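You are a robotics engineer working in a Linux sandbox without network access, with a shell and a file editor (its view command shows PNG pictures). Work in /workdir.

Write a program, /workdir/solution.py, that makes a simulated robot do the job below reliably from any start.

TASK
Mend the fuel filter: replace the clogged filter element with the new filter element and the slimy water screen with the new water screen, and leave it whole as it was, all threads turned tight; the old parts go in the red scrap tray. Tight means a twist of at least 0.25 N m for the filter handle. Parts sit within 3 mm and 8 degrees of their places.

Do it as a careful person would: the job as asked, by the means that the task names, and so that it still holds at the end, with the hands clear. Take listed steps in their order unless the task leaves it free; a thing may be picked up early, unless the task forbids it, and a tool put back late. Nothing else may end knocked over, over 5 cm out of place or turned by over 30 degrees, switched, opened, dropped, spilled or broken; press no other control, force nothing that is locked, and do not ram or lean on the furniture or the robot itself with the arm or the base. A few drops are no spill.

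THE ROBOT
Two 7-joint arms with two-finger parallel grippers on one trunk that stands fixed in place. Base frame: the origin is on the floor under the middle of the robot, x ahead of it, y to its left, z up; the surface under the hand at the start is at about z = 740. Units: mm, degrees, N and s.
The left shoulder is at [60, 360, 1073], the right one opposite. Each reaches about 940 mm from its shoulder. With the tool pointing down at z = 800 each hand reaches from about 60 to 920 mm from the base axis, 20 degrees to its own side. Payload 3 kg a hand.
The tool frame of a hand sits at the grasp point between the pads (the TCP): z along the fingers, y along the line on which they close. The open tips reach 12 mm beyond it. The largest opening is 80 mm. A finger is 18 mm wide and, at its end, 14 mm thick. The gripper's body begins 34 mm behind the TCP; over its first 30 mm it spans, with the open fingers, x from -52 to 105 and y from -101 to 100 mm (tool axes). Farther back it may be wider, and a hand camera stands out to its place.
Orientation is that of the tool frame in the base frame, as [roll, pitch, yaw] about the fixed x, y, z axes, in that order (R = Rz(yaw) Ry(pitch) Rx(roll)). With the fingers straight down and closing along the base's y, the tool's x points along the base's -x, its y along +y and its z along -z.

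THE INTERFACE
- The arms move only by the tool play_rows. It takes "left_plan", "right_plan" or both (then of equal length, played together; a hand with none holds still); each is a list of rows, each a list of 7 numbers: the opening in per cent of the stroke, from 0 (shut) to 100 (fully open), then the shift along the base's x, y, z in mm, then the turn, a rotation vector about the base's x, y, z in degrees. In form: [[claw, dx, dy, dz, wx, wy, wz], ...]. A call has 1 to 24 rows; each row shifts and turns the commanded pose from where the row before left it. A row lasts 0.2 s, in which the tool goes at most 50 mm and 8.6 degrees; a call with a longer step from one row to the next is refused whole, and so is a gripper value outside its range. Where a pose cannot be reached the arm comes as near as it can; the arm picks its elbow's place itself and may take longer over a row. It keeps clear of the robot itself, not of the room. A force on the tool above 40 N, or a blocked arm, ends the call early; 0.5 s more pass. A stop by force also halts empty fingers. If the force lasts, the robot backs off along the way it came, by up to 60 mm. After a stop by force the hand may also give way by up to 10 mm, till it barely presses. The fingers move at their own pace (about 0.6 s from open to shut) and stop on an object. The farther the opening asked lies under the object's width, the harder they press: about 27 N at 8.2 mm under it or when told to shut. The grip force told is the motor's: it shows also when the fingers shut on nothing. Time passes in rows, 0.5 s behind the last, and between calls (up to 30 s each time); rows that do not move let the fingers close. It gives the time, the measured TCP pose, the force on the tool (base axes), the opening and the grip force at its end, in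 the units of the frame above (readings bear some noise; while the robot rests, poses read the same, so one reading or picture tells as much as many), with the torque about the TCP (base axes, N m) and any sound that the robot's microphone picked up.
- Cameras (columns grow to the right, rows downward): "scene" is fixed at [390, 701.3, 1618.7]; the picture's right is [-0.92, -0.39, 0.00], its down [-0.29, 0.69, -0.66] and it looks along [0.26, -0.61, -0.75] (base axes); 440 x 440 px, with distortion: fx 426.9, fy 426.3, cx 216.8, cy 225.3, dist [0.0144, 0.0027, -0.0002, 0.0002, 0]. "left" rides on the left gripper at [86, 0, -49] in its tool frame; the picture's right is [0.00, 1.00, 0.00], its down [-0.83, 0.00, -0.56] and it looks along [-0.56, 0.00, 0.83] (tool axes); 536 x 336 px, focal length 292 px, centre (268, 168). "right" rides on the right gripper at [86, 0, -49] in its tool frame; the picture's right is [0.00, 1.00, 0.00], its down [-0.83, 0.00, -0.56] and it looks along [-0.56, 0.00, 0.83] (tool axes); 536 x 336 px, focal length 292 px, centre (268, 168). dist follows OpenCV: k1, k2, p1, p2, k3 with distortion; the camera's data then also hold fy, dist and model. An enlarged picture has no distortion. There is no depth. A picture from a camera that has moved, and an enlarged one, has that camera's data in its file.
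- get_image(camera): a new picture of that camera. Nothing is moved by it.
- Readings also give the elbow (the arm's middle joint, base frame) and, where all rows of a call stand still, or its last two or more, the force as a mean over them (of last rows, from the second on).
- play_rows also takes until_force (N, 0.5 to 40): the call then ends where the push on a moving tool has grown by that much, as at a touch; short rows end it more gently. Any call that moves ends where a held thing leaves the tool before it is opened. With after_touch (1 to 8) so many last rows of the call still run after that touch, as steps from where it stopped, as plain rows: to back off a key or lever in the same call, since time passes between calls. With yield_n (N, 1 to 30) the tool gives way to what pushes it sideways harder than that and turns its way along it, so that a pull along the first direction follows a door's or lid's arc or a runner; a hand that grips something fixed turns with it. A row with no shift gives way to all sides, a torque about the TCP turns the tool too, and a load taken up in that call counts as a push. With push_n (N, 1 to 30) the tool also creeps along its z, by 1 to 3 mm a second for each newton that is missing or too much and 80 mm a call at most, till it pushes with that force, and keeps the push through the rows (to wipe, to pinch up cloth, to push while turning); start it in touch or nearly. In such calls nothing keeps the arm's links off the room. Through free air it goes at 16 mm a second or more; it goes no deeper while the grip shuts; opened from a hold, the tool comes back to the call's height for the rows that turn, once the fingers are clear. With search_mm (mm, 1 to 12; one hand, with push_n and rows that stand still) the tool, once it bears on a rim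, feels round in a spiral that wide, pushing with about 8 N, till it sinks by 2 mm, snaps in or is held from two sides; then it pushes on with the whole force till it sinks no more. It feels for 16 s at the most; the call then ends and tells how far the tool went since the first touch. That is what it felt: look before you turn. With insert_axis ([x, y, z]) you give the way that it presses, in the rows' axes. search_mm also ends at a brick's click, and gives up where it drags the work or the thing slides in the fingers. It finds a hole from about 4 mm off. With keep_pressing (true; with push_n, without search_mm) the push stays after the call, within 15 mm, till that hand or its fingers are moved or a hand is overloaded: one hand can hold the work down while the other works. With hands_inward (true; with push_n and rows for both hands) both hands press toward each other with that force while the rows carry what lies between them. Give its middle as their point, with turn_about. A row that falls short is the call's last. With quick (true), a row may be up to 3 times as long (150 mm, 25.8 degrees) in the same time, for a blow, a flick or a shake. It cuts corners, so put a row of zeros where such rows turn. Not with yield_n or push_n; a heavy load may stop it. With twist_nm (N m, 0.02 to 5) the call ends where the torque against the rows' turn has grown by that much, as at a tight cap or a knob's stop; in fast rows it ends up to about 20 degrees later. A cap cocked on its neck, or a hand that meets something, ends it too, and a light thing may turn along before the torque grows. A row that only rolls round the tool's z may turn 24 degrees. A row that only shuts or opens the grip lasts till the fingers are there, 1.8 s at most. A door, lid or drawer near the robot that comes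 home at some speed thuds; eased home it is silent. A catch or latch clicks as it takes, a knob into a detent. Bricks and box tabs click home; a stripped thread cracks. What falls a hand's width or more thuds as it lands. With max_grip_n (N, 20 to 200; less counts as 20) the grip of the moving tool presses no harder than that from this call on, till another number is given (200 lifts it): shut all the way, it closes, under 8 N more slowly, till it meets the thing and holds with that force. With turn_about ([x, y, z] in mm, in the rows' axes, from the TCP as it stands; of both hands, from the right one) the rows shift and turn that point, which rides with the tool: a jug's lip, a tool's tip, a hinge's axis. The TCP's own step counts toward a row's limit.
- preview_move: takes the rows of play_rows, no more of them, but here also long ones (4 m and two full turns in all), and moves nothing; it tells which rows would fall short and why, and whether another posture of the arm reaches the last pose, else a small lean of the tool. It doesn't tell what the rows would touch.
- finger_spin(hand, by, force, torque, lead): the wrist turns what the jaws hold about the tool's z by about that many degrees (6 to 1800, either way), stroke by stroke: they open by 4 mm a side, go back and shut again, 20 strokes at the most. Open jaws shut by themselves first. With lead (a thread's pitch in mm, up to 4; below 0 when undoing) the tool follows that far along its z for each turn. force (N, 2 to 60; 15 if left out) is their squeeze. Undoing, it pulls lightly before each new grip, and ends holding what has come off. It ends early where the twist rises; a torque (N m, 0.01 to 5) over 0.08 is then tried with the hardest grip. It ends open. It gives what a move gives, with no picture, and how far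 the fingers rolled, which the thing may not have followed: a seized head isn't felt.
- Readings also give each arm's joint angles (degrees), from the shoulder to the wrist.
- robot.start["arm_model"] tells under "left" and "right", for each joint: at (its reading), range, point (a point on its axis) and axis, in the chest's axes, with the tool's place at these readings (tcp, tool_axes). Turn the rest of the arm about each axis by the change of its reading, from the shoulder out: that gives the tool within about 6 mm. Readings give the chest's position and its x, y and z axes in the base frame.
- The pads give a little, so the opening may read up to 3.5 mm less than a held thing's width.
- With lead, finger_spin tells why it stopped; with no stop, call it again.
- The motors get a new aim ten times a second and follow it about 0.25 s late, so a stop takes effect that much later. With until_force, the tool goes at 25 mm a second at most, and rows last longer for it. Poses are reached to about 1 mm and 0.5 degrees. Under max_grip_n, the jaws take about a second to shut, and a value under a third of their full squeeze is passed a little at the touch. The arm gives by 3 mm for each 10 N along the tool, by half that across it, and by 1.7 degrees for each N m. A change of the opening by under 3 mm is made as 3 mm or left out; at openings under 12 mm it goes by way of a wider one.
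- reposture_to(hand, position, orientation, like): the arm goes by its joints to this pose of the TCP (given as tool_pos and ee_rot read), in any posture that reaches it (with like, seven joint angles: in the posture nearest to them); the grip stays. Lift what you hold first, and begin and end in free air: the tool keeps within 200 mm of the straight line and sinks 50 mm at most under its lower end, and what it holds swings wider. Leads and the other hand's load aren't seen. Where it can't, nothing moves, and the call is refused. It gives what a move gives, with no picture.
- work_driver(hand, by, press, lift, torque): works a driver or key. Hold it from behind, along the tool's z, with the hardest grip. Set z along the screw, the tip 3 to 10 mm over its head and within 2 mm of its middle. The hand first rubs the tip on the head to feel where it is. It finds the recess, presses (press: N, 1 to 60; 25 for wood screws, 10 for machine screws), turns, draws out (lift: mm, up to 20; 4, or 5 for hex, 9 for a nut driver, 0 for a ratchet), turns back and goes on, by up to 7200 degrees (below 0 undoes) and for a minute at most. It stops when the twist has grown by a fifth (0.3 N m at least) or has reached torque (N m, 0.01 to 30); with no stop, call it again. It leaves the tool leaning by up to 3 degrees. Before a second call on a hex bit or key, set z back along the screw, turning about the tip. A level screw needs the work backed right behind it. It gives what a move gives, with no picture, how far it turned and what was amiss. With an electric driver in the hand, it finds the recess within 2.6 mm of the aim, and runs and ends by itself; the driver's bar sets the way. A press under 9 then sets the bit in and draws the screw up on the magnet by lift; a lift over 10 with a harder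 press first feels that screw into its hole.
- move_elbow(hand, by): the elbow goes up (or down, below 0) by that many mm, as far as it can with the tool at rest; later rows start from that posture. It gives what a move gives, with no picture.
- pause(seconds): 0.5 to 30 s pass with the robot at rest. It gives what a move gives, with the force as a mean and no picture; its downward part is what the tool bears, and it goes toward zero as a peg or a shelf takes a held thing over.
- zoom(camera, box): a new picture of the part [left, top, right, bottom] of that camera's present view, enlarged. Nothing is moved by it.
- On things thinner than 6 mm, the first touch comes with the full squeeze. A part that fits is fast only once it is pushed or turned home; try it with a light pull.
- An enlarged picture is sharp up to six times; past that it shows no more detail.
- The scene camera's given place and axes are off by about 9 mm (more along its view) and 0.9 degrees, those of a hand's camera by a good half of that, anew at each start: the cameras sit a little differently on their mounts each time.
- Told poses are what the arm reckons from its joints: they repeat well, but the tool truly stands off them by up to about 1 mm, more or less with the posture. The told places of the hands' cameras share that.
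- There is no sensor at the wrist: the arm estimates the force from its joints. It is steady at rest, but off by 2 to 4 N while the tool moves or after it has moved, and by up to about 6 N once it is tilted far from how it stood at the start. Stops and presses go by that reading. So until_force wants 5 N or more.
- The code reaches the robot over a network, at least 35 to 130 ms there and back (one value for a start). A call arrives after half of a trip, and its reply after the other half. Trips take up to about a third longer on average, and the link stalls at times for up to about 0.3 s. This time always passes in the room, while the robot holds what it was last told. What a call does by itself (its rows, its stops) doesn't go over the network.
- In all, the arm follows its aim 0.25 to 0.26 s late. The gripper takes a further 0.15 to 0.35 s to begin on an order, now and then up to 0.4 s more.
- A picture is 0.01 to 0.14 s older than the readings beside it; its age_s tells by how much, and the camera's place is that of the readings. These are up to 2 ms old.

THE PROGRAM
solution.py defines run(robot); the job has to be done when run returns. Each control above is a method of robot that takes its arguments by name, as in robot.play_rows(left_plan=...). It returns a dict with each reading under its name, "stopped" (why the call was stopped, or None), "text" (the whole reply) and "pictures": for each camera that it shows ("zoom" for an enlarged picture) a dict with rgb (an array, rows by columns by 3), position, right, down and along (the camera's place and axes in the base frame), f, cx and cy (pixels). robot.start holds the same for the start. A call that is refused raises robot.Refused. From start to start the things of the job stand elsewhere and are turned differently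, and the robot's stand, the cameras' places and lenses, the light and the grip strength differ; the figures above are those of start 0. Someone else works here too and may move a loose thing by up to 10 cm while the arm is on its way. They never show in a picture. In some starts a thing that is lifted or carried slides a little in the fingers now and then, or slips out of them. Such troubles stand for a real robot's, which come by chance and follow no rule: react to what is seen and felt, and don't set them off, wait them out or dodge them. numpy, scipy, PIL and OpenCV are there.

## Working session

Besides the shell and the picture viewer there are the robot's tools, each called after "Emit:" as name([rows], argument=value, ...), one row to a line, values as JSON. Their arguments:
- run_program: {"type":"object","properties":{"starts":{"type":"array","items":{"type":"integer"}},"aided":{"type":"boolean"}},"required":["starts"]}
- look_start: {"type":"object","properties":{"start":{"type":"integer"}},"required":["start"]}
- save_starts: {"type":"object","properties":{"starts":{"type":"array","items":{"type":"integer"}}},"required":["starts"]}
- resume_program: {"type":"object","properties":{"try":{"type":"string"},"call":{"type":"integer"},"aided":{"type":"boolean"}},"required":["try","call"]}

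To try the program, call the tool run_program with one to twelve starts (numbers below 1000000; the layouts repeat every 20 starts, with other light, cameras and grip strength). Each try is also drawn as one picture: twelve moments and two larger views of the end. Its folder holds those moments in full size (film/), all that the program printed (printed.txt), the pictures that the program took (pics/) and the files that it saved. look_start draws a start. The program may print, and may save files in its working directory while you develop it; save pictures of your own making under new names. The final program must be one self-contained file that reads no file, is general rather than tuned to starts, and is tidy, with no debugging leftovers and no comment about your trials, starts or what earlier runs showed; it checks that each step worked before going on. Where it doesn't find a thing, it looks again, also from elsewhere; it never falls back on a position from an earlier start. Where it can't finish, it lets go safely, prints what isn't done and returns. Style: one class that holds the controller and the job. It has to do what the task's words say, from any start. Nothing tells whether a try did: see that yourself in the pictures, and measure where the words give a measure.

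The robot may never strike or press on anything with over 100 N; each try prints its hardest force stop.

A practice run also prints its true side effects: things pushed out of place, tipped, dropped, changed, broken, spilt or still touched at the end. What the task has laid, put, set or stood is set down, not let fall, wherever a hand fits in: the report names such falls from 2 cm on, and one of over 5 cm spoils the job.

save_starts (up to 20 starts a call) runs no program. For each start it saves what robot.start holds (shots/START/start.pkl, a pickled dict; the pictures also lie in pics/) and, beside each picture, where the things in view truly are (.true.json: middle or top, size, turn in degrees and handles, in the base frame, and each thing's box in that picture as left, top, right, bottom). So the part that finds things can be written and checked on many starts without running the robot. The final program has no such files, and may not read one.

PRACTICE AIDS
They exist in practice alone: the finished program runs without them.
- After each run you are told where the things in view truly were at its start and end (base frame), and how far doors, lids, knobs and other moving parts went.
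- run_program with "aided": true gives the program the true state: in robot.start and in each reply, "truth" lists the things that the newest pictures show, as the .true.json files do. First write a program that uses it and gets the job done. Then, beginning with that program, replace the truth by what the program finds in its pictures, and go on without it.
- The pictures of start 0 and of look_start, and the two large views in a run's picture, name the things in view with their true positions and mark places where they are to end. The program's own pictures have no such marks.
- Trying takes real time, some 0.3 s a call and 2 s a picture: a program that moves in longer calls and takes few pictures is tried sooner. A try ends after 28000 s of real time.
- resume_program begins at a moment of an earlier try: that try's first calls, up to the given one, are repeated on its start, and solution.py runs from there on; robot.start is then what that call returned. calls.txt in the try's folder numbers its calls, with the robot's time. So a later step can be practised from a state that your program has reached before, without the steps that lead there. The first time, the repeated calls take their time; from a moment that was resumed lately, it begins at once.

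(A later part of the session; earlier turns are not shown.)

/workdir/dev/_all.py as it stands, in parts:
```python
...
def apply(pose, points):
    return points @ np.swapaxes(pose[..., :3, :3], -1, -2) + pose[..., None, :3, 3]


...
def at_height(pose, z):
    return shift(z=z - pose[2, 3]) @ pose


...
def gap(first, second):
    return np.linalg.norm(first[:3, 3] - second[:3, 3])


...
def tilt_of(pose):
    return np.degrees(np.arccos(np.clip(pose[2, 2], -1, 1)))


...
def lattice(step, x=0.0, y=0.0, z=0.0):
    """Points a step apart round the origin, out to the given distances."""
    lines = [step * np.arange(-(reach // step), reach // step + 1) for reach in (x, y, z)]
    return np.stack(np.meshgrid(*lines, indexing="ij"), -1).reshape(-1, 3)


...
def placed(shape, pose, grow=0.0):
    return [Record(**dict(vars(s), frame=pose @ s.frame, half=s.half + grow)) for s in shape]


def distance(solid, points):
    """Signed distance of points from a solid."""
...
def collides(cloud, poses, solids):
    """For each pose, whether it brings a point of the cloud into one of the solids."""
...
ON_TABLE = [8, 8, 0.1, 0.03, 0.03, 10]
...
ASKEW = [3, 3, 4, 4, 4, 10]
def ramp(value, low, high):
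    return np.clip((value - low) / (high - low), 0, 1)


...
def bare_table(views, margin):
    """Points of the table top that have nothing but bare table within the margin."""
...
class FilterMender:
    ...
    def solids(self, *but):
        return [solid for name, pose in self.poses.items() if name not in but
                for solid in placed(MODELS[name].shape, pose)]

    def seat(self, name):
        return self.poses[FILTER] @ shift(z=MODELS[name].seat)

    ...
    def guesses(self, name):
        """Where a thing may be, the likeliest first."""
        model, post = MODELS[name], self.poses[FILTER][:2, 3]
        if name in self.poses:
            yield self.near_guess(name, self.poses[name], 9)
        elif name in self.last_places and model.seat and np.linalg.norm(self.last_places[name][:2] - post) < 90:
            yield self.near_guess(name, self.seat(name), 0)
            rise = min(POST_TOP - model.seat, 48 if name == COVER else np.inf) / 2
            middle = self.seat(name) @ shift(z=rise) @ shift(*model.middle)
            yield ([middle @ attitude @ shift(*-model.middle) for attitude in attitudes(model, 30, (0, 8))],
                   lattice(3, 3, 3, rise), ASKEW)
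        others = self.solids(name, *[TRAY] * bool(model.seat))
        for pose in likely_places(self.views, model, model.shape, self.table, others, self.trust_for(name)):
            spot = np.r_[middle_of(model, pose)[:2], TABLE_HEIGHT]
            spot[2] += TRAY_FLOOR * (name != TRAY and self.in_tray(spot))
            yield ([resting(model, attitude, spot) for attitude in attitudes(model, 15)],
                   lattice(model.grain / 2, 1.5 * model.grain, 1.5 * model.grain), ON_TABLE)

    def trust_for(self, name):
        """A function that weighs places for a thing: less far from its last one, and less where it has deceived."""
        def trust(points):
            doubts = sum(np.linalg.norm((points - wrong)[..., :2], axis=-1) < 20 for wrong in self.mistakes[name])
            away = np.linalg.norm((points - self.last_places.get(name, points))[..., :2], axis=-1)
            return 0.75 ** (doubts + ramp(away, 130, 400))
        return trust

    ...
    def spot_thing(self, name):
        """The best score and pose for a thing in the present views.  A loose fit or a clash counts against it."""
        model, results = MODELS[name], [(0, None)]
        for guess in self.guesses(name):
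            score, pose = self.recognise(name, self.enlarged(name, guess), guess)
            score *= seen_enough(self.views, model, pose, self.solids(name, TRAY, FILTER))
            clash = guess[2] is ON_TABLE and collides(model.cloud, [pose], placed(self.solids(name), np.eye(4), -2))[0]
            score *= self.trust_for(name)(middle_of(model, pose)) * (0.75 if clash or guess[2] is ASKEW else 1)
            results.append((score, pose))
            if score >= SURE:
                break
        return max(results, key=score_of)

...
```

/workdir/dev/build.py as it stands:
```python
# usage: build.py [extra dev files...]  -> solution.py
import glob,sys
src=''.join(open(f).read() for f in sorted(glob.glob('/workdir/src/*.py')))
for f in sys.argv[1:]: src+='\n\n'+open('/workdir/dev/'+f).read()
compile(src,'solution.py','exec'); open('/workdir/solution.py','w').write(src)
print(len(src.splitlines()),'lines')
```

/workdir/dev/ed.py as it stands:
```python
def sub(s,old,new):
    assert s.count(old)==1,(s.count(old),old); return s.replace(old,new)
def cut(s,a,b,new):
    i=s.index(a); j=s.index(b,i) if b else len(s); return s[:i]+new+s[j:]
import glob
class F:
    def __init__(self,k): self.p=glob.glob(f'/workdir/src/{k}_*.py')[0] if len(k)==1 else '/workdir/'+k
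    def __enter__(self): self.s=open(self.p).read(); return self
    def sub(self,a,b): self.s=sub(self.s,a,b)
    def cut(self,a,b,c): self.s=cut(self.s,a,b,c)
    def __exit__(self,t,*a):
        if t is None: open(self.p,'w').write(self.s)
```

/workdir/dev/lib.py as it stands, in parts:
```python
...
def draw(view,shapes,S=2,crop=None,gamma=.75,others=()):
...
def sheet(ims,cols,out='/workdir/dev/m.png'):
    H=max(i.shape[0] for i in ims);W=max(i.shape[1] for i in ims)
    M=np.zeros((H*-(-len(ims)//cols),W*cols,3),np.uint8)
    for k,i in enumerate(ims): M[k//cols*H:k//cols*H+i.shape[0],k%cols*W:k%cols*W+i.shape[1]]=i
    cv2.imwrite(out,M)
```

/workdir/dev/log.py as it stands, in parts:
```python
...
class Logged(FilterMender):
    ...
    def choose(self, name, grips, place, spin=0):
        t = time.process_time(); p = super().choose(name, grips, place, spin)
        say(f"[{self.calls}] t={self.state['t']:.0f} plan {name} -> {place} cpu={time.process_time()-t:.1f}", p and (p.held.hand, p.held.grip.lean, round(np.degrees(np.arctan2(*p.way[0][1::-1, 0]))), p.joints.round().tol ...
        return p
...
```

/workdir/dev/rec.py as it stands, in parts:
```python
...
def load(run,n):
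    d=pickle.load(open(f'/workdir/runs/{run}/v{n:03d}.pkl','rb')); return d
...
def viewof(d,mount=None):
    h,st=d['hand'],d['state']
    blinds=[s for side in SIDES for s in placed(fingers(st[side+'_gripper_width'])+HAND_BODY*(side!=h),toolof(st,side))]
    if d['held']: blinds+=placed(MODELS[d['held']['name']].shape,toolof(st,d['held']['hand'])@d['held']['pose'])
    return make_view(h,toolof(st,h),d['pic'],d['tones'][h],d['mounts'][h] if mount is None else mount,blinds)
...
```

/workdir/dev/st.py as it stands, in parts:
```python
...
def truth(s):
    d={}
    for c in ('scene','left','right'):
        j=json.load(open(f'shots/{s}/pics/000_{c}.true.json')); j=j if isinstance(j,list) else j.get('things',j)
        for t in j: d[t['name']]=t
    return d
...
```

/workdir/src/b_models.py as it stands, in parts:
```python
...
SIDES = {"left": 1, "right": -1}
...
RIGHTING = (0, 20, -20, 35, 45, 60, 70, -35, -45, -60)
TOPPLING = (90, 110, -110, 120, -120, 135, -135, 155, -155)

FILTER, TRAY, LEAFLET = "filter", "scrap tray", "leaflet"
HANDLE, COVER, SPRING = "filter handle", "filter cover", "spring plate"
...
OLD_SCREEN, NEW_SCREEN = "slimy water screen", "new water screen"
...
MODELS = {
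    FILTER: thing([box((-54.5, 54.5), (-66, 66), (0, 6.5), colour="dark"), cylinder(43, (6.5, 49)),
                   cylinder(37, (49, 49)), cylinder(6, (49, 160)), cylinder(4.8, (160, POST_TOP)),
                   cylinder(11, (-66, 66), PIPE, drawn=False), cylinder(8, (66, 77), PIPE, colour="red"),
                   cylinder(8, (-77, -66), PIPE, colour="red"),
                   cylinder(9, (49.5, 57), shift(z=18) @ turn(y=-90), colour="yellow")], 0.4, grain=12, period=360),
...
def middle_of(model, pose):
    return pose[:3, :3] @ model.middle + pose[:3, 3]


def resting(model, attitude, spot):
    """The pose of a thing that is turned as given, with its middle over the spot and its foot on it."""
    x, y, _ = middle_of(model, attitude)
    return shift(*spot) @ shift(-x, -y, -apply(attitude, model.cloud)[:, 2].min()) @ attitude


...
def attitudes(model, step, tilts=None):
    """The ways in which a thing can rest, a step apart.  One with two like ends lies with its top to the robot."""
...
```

```bash
cd /workdir; grep -n -A40 "TORTURE drop slimy" runs/022_start74/log.txt | cut -c1-200 | head -60;  grep -n -A16 "TORTURE drop new water" runs/022_start64/log.txt | cut -c1-200 | head -30; grep -n -A50 "TORTURE drop spring" runs/022_start62/log.txt | cut -c1-200 | head -60
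```

```text
226:TORTURE drop slimy water screen at [787.3  60.8 950.6]
227-MISHAP RuntimeError: the slimy water screen is not in the fingers [427]
228-  rec v53 slimy water screen n=2 s=0.07 at [789.5  60.7 791. ] err [   4.5   -0.3 -125.   -33. ]
229-  rec v54 slimy water screen n=1 s=0.49 at [788.1  64.4 909.4] err [  3.1   3.4  -6.6 -17.3]
230-  rec v55 slimy water screen n=1 s=0.07 at [628.2 390.1 767. ] err [-156.8  329.1 -149.    57. ]
231-  rec v56 slimy water screen n=1 s=0.08 at [714.3 438.8 767. ] err [ -70.7  377.8 -149.    57. ]
232-  rec v57 slimy water screen n=1 s=0.07 at [656.5 435.7 767. ] err [-128.5  374.7 -149.    57. ]
233-  rec v58 slimy water screen n=1 s=0.03 at [700.3 250.6 767. ] err [ -84.7  189.6 -149.    57. ]
234-  rec v62 slimy water screen n=2 s=0.07 at [789.4  60.6 792.3] err [   4.4   -0.4 -123.7  -32.9]
235-  rec v64 slimy water screen n=2 s=0.58 at [785.4  60.5 914.8] err [  0.4  -0.5  -1.2 -17.1]
236-  rec v65 slimy water screen n=1 s=0.48 at [598.3 304.6 767. ] err [-186.7  243.6 -149.    57. ]
237-  rec v67 slimy water screen n=2 s=0.14 at [953.8 -45.2 767. ] err [ 168.8 -106.2 -149.    57. ]
238-  rec v68 slimy water screen n=1 s=0.12 at [696.3 251.2 752. ] err [ -88.7  190.2 -164.   -33. ]
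239-  rec v70 slimy water screen n=2 s=0.09 at [943.4   7.7 767. ] err [ 158.4  -53.3 -149.    57. ]
240-  rec v74 slimy water screen n=2 s=0.14 at [790.   60.6 792.8] err [   5.    -0.4 -123.2  -32.9]
241-  rec v76 slimy water screen n=2 s=0.55 at [785.7  60.1 915.2] err [  0.7  -0.9  -0.8 -18.6]
242-  rec v77 slimy water screen n=1 s=0.34 at [667.1 306.8 767. ] err [-117.9  245.8 -149.    57. ]
243-  rec v79 slimy water screen n=2 s=0.14 at [897.7   5.1 767. ] err [ 112.7  -55.9 -149.    57. ]
244-  rec v80 slimy water screen n=1 s=0.18 at [749.3 264.3 771. ] err [ -35.7  203.3 -145.    57. ]
245-  rec v81 slimy water screen n=1 s=0.13 at [627.3 379.6 767. ] err [-157.7  318.6 -149.    57. ]
246-  rec v83 slimy water screen n=0 s=0.00 at [789.5  60.5 793.8] err [   4.5   -0.5 -122.2  -33. ]
247-  rec v83 slimy water screen n=0 s=0.00 at [789.5  60.5 859.8] err [  4.5  -0.5 -56.2 -33. ]
248-  rec v85 slimy water screen n=2 s=0.05 at [682.2 252.6 766.9] err [-102.8  191.6 -149.1   57. ]
249-  rec v87 slimy water screen n=2 s=0.47 at [719.3 294.3 770.9] err [ -65.7  233.3 -145.1   57. ]
250-  rec v89 slimy water screen n=2 s=0.11 at [722.  232.2 766.9] err [ -63.   171.2 -149.1   57. ]
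251-  rec v91 slimy water screen n=2 s=0.07 at [639.1 233.1 766.9] err [-145.9  172.1 -149.1   57. ]
252-  rec v95 slimy water screen n=2 s=0.07 at [789.5  60.6 792.6] err [   4.5   -0.4 -123.4  -33. ]
253-  rec v97 slimy water screen n=2 s=0.69 at [787.1  60.1 913.3] err [ 2.1 -0.9 -2.7 -9.6]
254-  rec v98 slimy water screen n=1 s=0.29 at [ 382.1 -298.7  767. ] err [-402.9 -359.7 -149.    57. ]
255-  rec v99 slimy water screen n=1 s=0.20 at [646.4 361.7 771. ] err [-138.6  300.7 -145.    57. ]
256-  rec v100 slimy water screen n=1 s=0.19 at [1051.3  126.8  767. ] err [ 266.3   65.8 -149.    57. ]
257-  rec v101 slimy water screen n=1 s=0.32 at [669.2 307.5 771. ] err [-115.8  246.5 -145.    57. ]
258-  rec v105 slimy water screen n=2 s=0.07 at [789.6  60.4 794.8] err [   4.6   -0.6 -121.2  -33. ]
259-  rec v106 slimy water screen n=1 s=1.17 at [787.9  60.5 911.4] err [ 2.9 -0.5 -4.6 -6.3]
260-[503] t=563 plan slimy water screen -> scrap tray cpu=0.4 ('left', 25, -179, [27.0, -23.0, -20.0, 119.0, -150.0, 17.0, -37.0], array([705.8, 368.7, 765. ]))
261-  rec v109 slimy water screen n=1 s=1.30 at [787.8  61.7 913.9] err [ 2.8  0.7 -2.1 -0.8]
262-  post shift [0.1 0.2]
263-  pinch slimy water screen 52.8 35.2 [0.7, 2.1, -0.6]
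264-  rec v111 scrap tray n=2 s=0.75 at [720.  345.4 757.5] err [1.  2.4 0.5 0. ]
265-  tray same True held err [ 0.5  0.2 -5.4 -3.9]
266-   [521] t=591 left z=[707.4, 368.2, 761.6] F=[0.1, 0.0, 0.2] Tz=-0.04 w=53.1 {'until_force': 7} stopped in row 22 (left hand): the force on the tool changed by as muc 
59:TORTURE drop new water screen at [ 610.6 -168.3  936.8]
60-MISHAP RuntimeError: the new water screen is not in the fingers [242]
61-  rec v57 new water screen n=2 s=0.01 at [640.3 -38.5 792.9] err [  80.3   79.5   36.9 -170.9]
62-  rec v59 new water screen n=2 s=0.01 at [638.  -35.7 793.4] err [  78.    82.3   37.4 -168.9]
63-  rec v61 new water screen n=2 s=0.85 at [ 560.3 -115.4  752.1] err [   0.3    2.6   -3.9 -171. ]
64-  rec v63 new water screen n=2 s=0.67 at [ 561.7 -113.6  752.1] err [   1.7    4.4   -3.9 -171. ]
65-  rec v65 new water screen n=2 s=0.45 at [ 566.2 -128.5  766.9] err [  6.2 -10.5  10.9 -81. ]
66-  rec v66 new water screen n=1 s=0.07 at [738.7 129.6 767. ] err [178.7 247.6  11.  -81. ]
67-  rec v70 new water screen n=2 s=0.01 at [640.5 -39.8 793.7] err [  80.5   78.2   37.7 -170.9]
68-  rec v72 new water screen n=2 s=0.03 at [636.7 -35.9 792.9] err [  76.7   82.1   36.9 -158.3]
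69-  rec v73 new water screen n=1 s=0.07 at [768.6 122.2 767. ] err [208.6 240.2  11.  -81. ]
70-  rec v74 new water screen n=1 s=0.07 at [ 582.  -112.2  767. ] err [ 22.    5.8  11.  -81. ]
71-  rec v75 new water screen n=1 s=0.07 at [757.6 299.3 767. ] err [197.6 417.3  11.  -81. ]
72-  rec v77 new water screen n=2 s=0.06 at [734.1 130.  767. ] err [174.1 248.   11.  -81. ]
73-  rec v81 new water screen n=2 s=0.04 at [640.3 -39.7 797.9] err [  80.3   78.3   41.9 -170.9]
74-  rec v83 new water screen n=2 s=0.06 at [637.6 -37.7 794.2] err [  77.6   80.3   38.2 -159.5]
75-  rec v85 new water screen n=2 s=0.82 at [ 559.9 -117.   752. ] err [  -0.1    1.    -4.  -171. ]
32:TORTURE drop spring plate at [639.9   8.5 947.3]
33-MISHAP RuntimeError: the spring plate is not in the fingers [162]
34-  rec v33 spring plate n=2 s=0.10 at [639.5  10.4 871.8] err [-138.5    5.4  116.8 -115. ]
35-  rec v35 spring plate n=2 s=0.08 at [645.4   8.5 914.3] err [-132.6    3.5  159.3 -104.4]
36-  rec v36 spring plate n=1 s=0.95 at [584.5 209.1 755.1] err [-193.5  204.1    0.1    1. ]
37-  rec v37 spring plate n=1 s=0.66 at [561.6 180.2 755.1] err [-216.4  175.2    0.1    1. ]
38-  rec v38 spring plate n=1 s=1.26 at [772.3   4.8 755.1] err [-5.7 -0.2  0.1  1. ]
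39-[176] t=291 plan clogged filter element -> scrap tray cpu=1.5 ('left', 50, 15, [8.0, -29.0, -6.0, 141.0, -42.0, 24.0, -131.0], array([662.7, 249.9, 790. ]))
40-  rec v39 clogged filter element n=1 s=1.14 at [639.4  10.4 831.3] err [-0.6  0.4 -2.7  0.2]
41-  post shift [-0.   0.2]
42-  pinch clogged filter element 55.2 25.8 [-2.2, -1.2, 1.4]
43-  rec v41 scrap tray n=2 s=0.66 at [653.7 194.6 757.5] err [-3.3 -3.4  0.5  0. ]
44-  tray same True held err [-0.4 -0.1  0.2  0.1]
45-   [190] t=313 left z=[663.9, 250.5, 789.6] F=[-0.3, -1.0, 1.5] Tz=0.41 w=55.2 {'until_force': 7} stopped in row 21 (left hand): the force on the tool changed by as muc 
46-  release clogged filter element [663.9 250.5 789.6] [-0.3, -1.0, 1.5]
47-  rec v42 clogged filter element n=1 s=1.00 at [662.1 250.1 772. ] err [-1.9  0.1 -0.   0. ]
48-[200] t=327 plan slimy water screen -> scrap tray cpu=0.5 ('left', 25, 30, [-0.0, -28.0, -2.0, 135.0, -80.0, 27.0, -92.0], array([648.1, 170.2, 765. ]))
49-  rec v45 slimy water screen n=1 s=1.15 at [639.3  10.4 792. ] err [-0.7 -0.6 -2.   0.1]
50-  post shift [-0.3 -0.2]
51-  pinch slimy water screen 52.8 25.6 [-2.1, -0.7, 1.3]
52-TORTURE drop slimy water screen at [639.9  61.5 943.4]
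53-MISHAP RuntimeError: the slimy water screen is not in the fingers [216]
54-  rec v49 slimy water screen n=2 s=1.12 at [533.   97.  766.9] err [-3.  -1.  -0.1 -0. ]
55-[225] t=365 plan slimy water screen -> scrap tray cpu=0.6 ('left', 70, -115, [132.0, 52.0, -137.0, 141.0, 19.0, 69.0, 46.0], array([643.7, 167.7, 771. ]))
56-  rec v50 slimy water screen n=1 s=1.22 at [536.2 100.4 765.5] err [ 0.2  2.4 -1.5  1.7]
57-  pinch slimy water screen 52.6 26.2 [-0.9, -2.0, 0.9]
58-  rec v52 scrap tray n=2 s=1.04 at [653.  194.5 757.6] err [-4.  -3.5  0.6  0. ]
59-  tray same True held err [ 1.9  1.8 -1.5  0.9]
60-   [239] t=384 left z=[644.8, 167.7, 768.6] F=[-0.2, -0.5, 2.7] Tz=0.09 w=52.6 {'until_force': 7} stopped in row 22 (left hand): the force on the tool changed by as muc 
61-  release slimy water screen [644.8 167.7 768.6] [-0.2, -0.5, 2.7]
62-  rec v53 slimy water screen n=1 s=1.05 at [648.7 169.6 770.4] err [ 0.7  1.6 -0.6  2.2]
63-[249] t=399 plan new water screen -> post cpu=0.4 ('left', 50, 0, [47.0, -34.0, -37.0, 139.0, -59.0, 28.0, -131.0], array([639.5,  10.1, 802.9]))
64-  rec v56 new water screen n=1 s=1.19 at [ 547.  -160.9  752. ] err [-1.   0.1  0.   0. ]
65-  pinch new water screen 52.8 26.2 [-2.4, -2.0, -0.3]
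66-  post shift [0.5 0.3] held err [-2.3  0.7  0.5 -0.8]
67-   [266] t=422 left z=[639.0, 10.5, 917.9] F=[-3.0, -0.9, 1.7] Tz=0.26 w=52.6 {'until_force': 7} stopped in row 15 (left hand): the force on the tool changed by as muc 
68-   [267] t=434 left z=[638.6, 10.5, 837.5] F=[-4.3, -2.1, 0.2] Tz=0.5 w=52.6 {'push_n': 10, 'search_mm': 7, 'insert_axis': [0, 0, -1]}  
69-   [270] t=438 left z=[638.1, 10.6, 895.2] F=[-3.0, -1.5, -1.1] Tz=0.34 w=52.4 {'until_force': 7} stopped in row 4 (left hand): the force on the tool changed by as much 
70-   [271] t=450 left z=[638.0, 10.8, 814.5] F=[-0.5, -1.3, 0.0] Tz=0.54 w=52.4 {'push_n': 10, 'search_mm': 7, 'insert_axis': [0, 0, -1]}  
71-   [272] t=452 left z=[637.9, 10.6, 803.4] F=[-1.8, -1.4, -0.7] Tz=0.49 w=52.4 {'until_force': 7} stopped in row 6 (left hand): the force on the tool changed by as much 
72-  release new water screen [637.9  10.6 803.4] [-1.8, -1.4, -0.7]
73-  rec v58 new water screen n=1 s=1.04 at [638.7  10.5 793.8] err [-2.3  0.5 -0.2  0.4]
74-[282] t=466 plan new filter element -> post cpu=0.3 ('right', 50, 79, [17.0, -34.0, -1.0, 140.0, 52.0, 59.0, 95.0], array([639.5,  10.2, 851.9]))
75-  rec v61 new filter element n=1 s=1.20 at [751.7 -30.  767.9] err [-0.3 -1.  -0.1  0. ]
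76-  pinch new filter element 55.6 26.0 [-1.3, 0.1, 1.8]
77-  post shift [ 0.6 -0.3] held err [-0.5 -1.4 -0.4  0.2]
78-   [302] t=497 right z=[640.4, 10.0, 852.2] F=[-1.2, 0.3, 2.1] Tz=0.1 w=55.6 {'until_force': 7} stopped in row 2 (right hand): the force on the tool changed by as muc 
79-  release new filter element [640.4  10.  852.2] [-1.2, 0.3, 2.1]
80-  rec v63 new filter element n=1 s=1.00 at [640.6   9.7 834. ] err [ 0.6 -1.3 -0.   0.1]
81-[310] t=506 plan spring plate -> post cpu=0.1 None
82-[310] t=506 plan spring plate -> table cpu=0.3 None
```

```bash
cd /workdir; export OMP_NUM_THREADS=1 OPENBLAS_NUM_THREADS=1; python - <<'E'
exec(open('dev/ed.py').read())
with F('e') as f:
    f.sub("attitudes(model, 30, (0, 8))]","attitudes(model, 30, (0, 8, 25))]")
    f.sub("""            yield ([resting(model, attitude, spot) for attitude in attitudes(model, 15)],
                   lattice(model.grain / 2, 1.5 * model.grain, 1.5 * model.grain), ON_TABLE)
""","""            shifts = lattice(model.grain / 2, 1.5 * model.grain, 1.5 * model.grain)
            yield [resting(model, attitude, spot) for attitude in attitudes(model, 15)], shifts, ON_TABLE
            if name in self.last_places and model.seat and self.room_at(spot, name) < model.size / 2:
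                yield [resting(model, attitude, spot) for attitude in attitudes(model, 30, LEANING)], shifts, ASKEW
""")
    f.sub('''    def seat(self, name):''','''    def room_at(self, points, *but):
        return np.min([distance(solid, points) for solid in self.solids(*but)], 0)

    def seat(self, name):''')
    f.sub("""            clash = guess[2] is ON_TABLE and collides(model.cloud, [pose], placed(self.solids(name), np.eye(4), -2))[0]
            score *= self.trust_for(name)(middle_of(model, pose)) * (0.75 if clash or guess[2] is ASKEW else 1)
""","""            score *= self.trust_for(name)(middle_of(model, pose)) * (0.75 if guess[2] is ASKEW else 1)
            if gap(at_height(self.poses[FILTER], pose[2, 3]), pose) > 20:
                score *= 1 - 0.45 * ramp(np.mean(self.room_at(apply(pose, model.cloud), name) < -1.5), 0, 0.05)
""")
with F('b') as f:
    f.sub("TOPPLING = (90, 110, -110, 120, -120, 135, -135, 155, -155)\n","TOPPLING = (90, 110, -110, 120, -120, 135, -135, 155, -155)\nLEANING = (15, 35, 70, 105)\n")
E
cat > dev/treplay.py <<'E'
exec(open('/workdir/dev/rec.py').read())
class Replay(FilterMender):
    """spot_thing on the home views saved just before picture n"""
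    def __init__(s,run,n,name):
        st=pickle.load(open(f'/workdir/shots/{int(run.split("start")[1])%20}/start.pkl','rb')); super().__init__(Record(start=st))
        s.ds={}; k=n
        while len(s.ds)<2:
            d=load(run,k); k-=1
            if d['box'] is None: s.ds.setdefault(d['hand'],d)
        s.zooms=[]
        for j in range(k+3,k+30):
            try: z=load(run,j)
            except FileNotFoundError: break
            if z['box'] is None: break
            s.zooms.append(z)
        d=load(run,n); s.poses=dict(d['poses']); s.poses.pop(name,None); s.mounts=d['mounts']; s.truth=d['truth']
        s.views=[s.look(h) for h in SIDES]; s.table=bare_table(s.views,30)
    def look(s,hand,part=None):
        d=dict(s.ds[hand])
        if part:
            for z in s.zooms:
                if z['hand']==hand and np.abs(np.array(z['box'])-part).max()<6: return viewof(z)
            p=dict(d['pic']); S=536/(part[2]-part[0])
            p['rgb']=cv2.warpAffine(p['rgb'],np.array([[S,0,(.5-part[0])*S-.5],[0,S,(.5-part[1])*S-.5]]),(536,336),flags=cv2.INTER_CUBIC)
            p.update(f=p['f']*S,cx=(p['cx']-part[0])*S,cy=(p['cy']-part[1])*S); d['pic']=p
        return viewof(d)
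    def recognise(s,name,views,guess):
        t=time.time(); sc,p=super().recognise(name,views,guess); s.ims.append(draw(views[0],[placed(MODELS[name].shape,p)],crop=200) if views else np.zeros((200,200,3),np.uint8))
        print(f'    {sc:.2f}',middle_of(MODELS[name],p),f'tilt {tilt_of(p):.0f} {time.time()-t:.1f}s',guess[2] is ASKEW); return sc,p
if __name__=='__main__':
  Replay.ims=[]
  for run,n,name,last in [('022_start66',75,NEW_SCREEN,(721,-77,955)),('022_start66',86,NEW_SCREEN,(721,-77,955)),('022_start64',57,NEW_SCREEN,(610,-168,936)),('022_start74',53,OLD_SCREEN,(787,60,950)),('022_start62',33,SPRING,(640,8,947))]:
    m=Replay(run,n,name); m.last_places[name]=np.array(last,float); t=m.truth[name]; print(run,name,t['centre'],t.get('tilt'))
    sc,p=m.spot_thing(name); print('  ->',round(sc,2),middle_of(MODELS[name],p),round(tilt_of(p)))
  sheet(Replay.ims,9)
E
python dev/treplay.py
```

```text
022_start66 new water screen [705.0, -74.0, 760.0] 161
    0.02 [640.6 -38.7 801.2] tilt 0 0.1s False
    0.03 [637.7 -35.8 927.1] tilt 20 0.9s True
    0.35 [688.2 -77.6 767. ] tilt 90 0.4s False
    0.72 [704.1 -71.  758.6] tilt 18 2.7s True
    0.07 [795.7  80.5 767. ] tilt 90 0.4s False
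    0.11 [815.3  64.3 768.9] tilt 57 1.2s True
    0.03 [641.8 240.1 771. ] tilt 90 0.4s False
    0.05 [630.  211.8 773.5] tilt 106 1.3s True
    0.09 [ 554.1 -187.4  752. ] tilt 0 0.5s False
    0.14 [ 556.6 -188.2  758.4] tilt 18 1.2s True
  -> 0.54 [704.1 -71.  758.6] 18
022_start66 new water screen [705.0, -74.0, 760.0] 161
    0.02 [640.3 -38.5 799. ] tilt 0 0.1s False
    0.03 [641.7 -42.  827.8] tilt 26 1.0s True
    0.33 [705.5 -70.3 752. ] tilt 0 1.0s False
    0.62 [703.8 -72.1 759. ] tilt 17 2.9s True
    0.07 [792.4  74.5 767. ] tilt 90 0.9s False
    0.10 [802.9  67.8 767.5] tilt 100 2.2s True
    0.09 [ 735.9 -278.9  752. ] tilt 0 0.5s False
    0.12 [ 733.7 -280.3  759.6] tilt 18 1.7s True
    0.10 [ 736.  -278.1  752. ] tilt 0 0.4s False
    0.12 [ 734.  -279.2  759.2] tilt 17 1.7s True
  -> 0.46 [703.8 -72.1 759. ] 17
022_start64 new water screen [560.0, -118.0, 756.0] 171
    0.88 [ 560.4 -117.3  752. ] tilt 0 0.8s False
    1.10 [ 559.8 -114.9  757.8] tilt 12 2.9s True
    0.89 [ 560.4 -115.2  752.1] tilt 0 1.1s False
    1.17 [ 560.2 -115.3  755.3] tilt 11 2.6s True
    0.90 [ 561.4 -116.8  752. ] tilt 0 0.9s False
    1.06 [ 559.4 -115.6  758.5] tilt 12 2.8s True
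    0.06 [739.2 129.6 767. ] tilt 90 0.5s False
    0.06 [752.7 151.7 765.2] tilt 35 3.0s True
  -> 0.78 [ 560.4 -115.2  752.1] 0
022_start74 slimy water screen [785.0, 61.0, 916.0] 33
    0.07 [789.5  60.7 791. ] tilt 0 0.1s False
    1.05 [792.2  67.3 908.6] tilt 29 0.6s True
    0.07 [628.2 390.1 767. ] tilt 90 0.6s False
    0.20 [637.4 406.6 766.6] tilt 97 1.6s True
    0.08 [714.3 438.8 767. ] tilt 90 0.6s False
    0.19 [713.2 439.4 769.3] tilt 97 1.5s True
    0.07 [656.5 435.7 767. ] tilt 90 0.5s False
    0.30 [655.8 413.7 769.3] tilt 94 1.4s True
    0.03 [700.3 250.6 767. ] tilt 90 0.4s False
    0.06 [696.2 251.5 756.2] tilt 19 1.1s True
  -> 0.79 [792.2  67.3 908.6] 29
022_start62 spring plate [778.0, 5.0, 755.0] 115
    0.10 [639.5  10.4 871.8] tilt 0 0.1s False
    0.13 [646.9   9.3 901.7] tilt 25 0.7s True
    0.91 [582.6 197.3 755.1] tilt 116 0.4s False
    0.74 [586.5 195.4 758. ] tilt 38 0.6s True
    0.66 [561.6 180.2 755.1] tilt 116 0.3s False
    0.56 [557.  168.1 758.1] tilt 114 0.6s True
    0.95 [588.5 225.1 755.1] tilt 116 0.3s False
    0.87 [588.4 239.1 757.1] tilt 114 0.6s True
    1.26 [772.3   4.8 755.1] tilt 116 0.3s False
  -> 1.25 [772.3   4.8 755.1] 116
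```

View /workdir/dev/m.png

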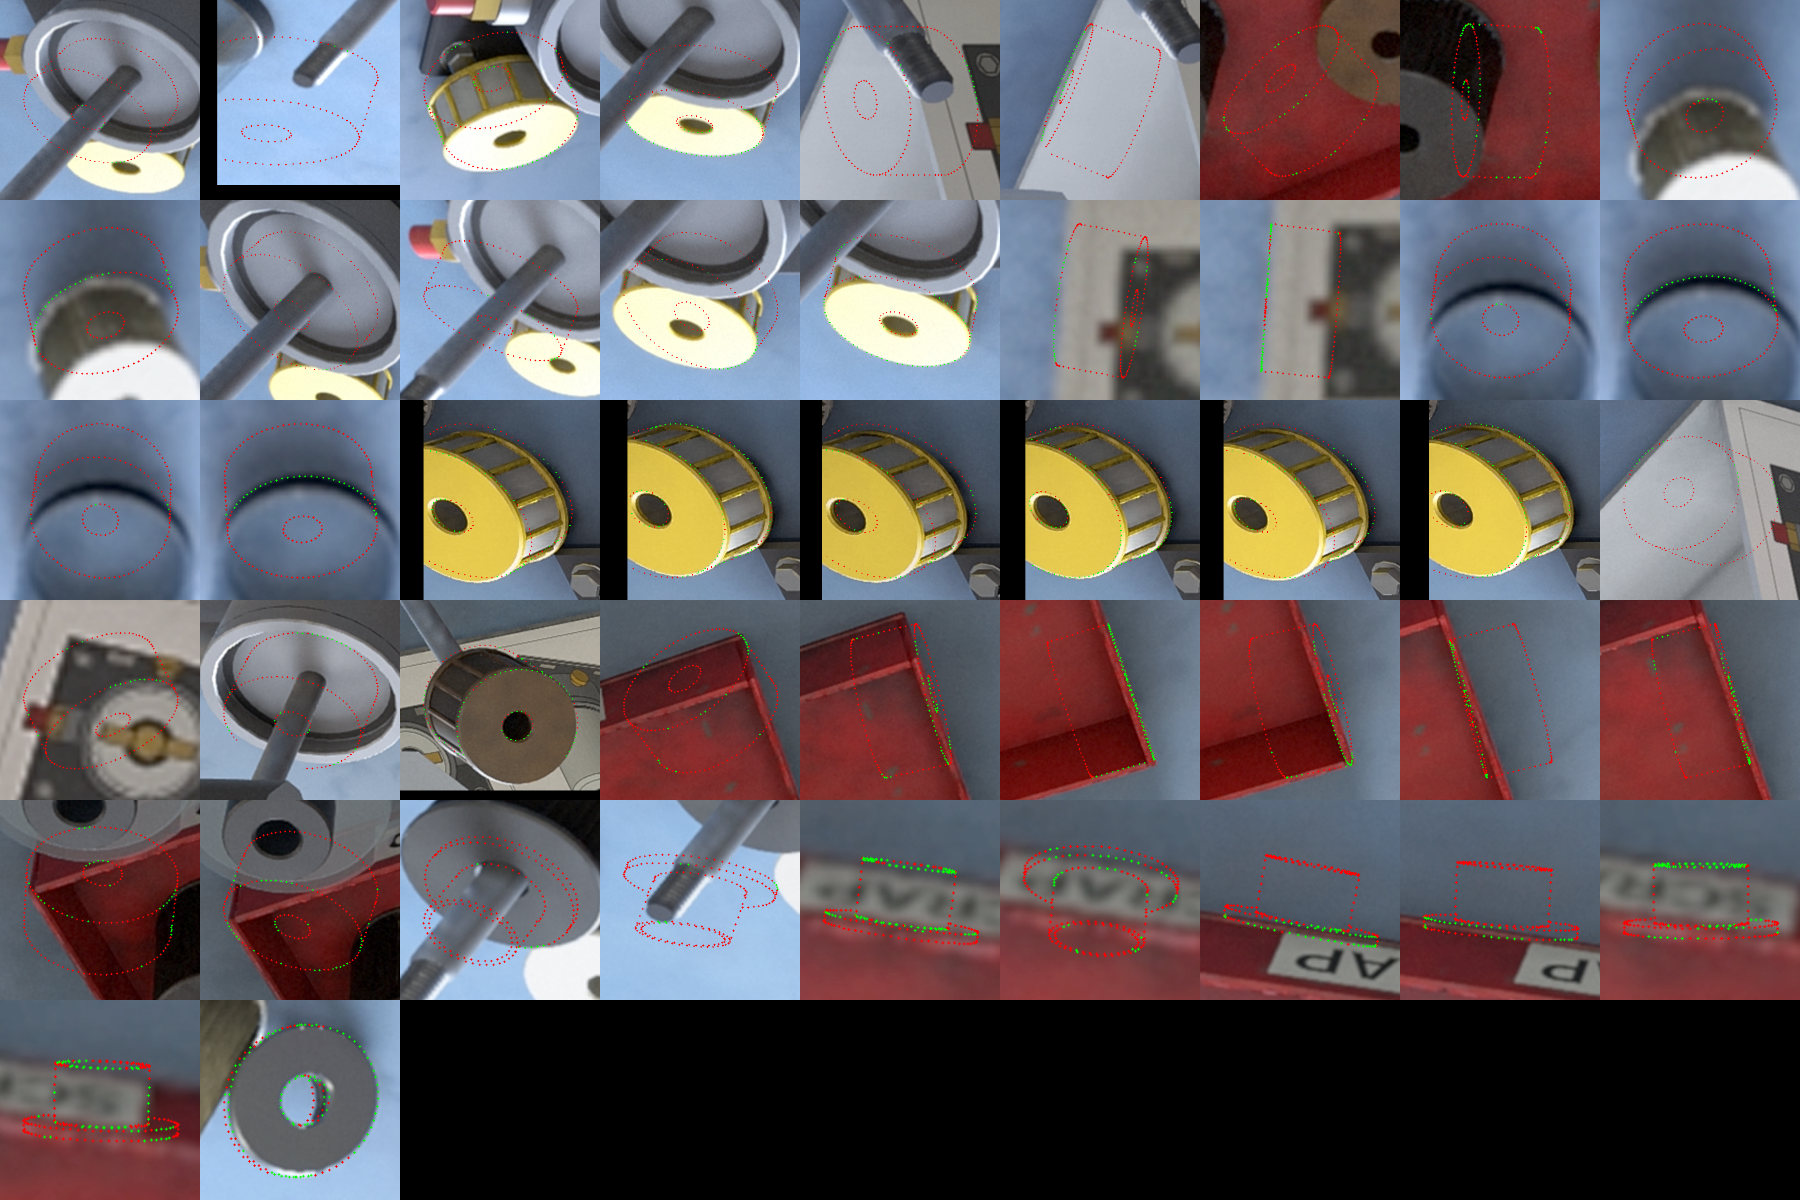

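```bash
cd /workdir; export OMP_NUM_THREADS=1 OPENBLAS_NUM_THREADS=1; sed -i 's/p.held.grip.lean, round/p.held.grip.level, p.held.grip.lean, round/' dev/log.py; python dev/build.py log.py torture.py
```

```text
1708 lines
```

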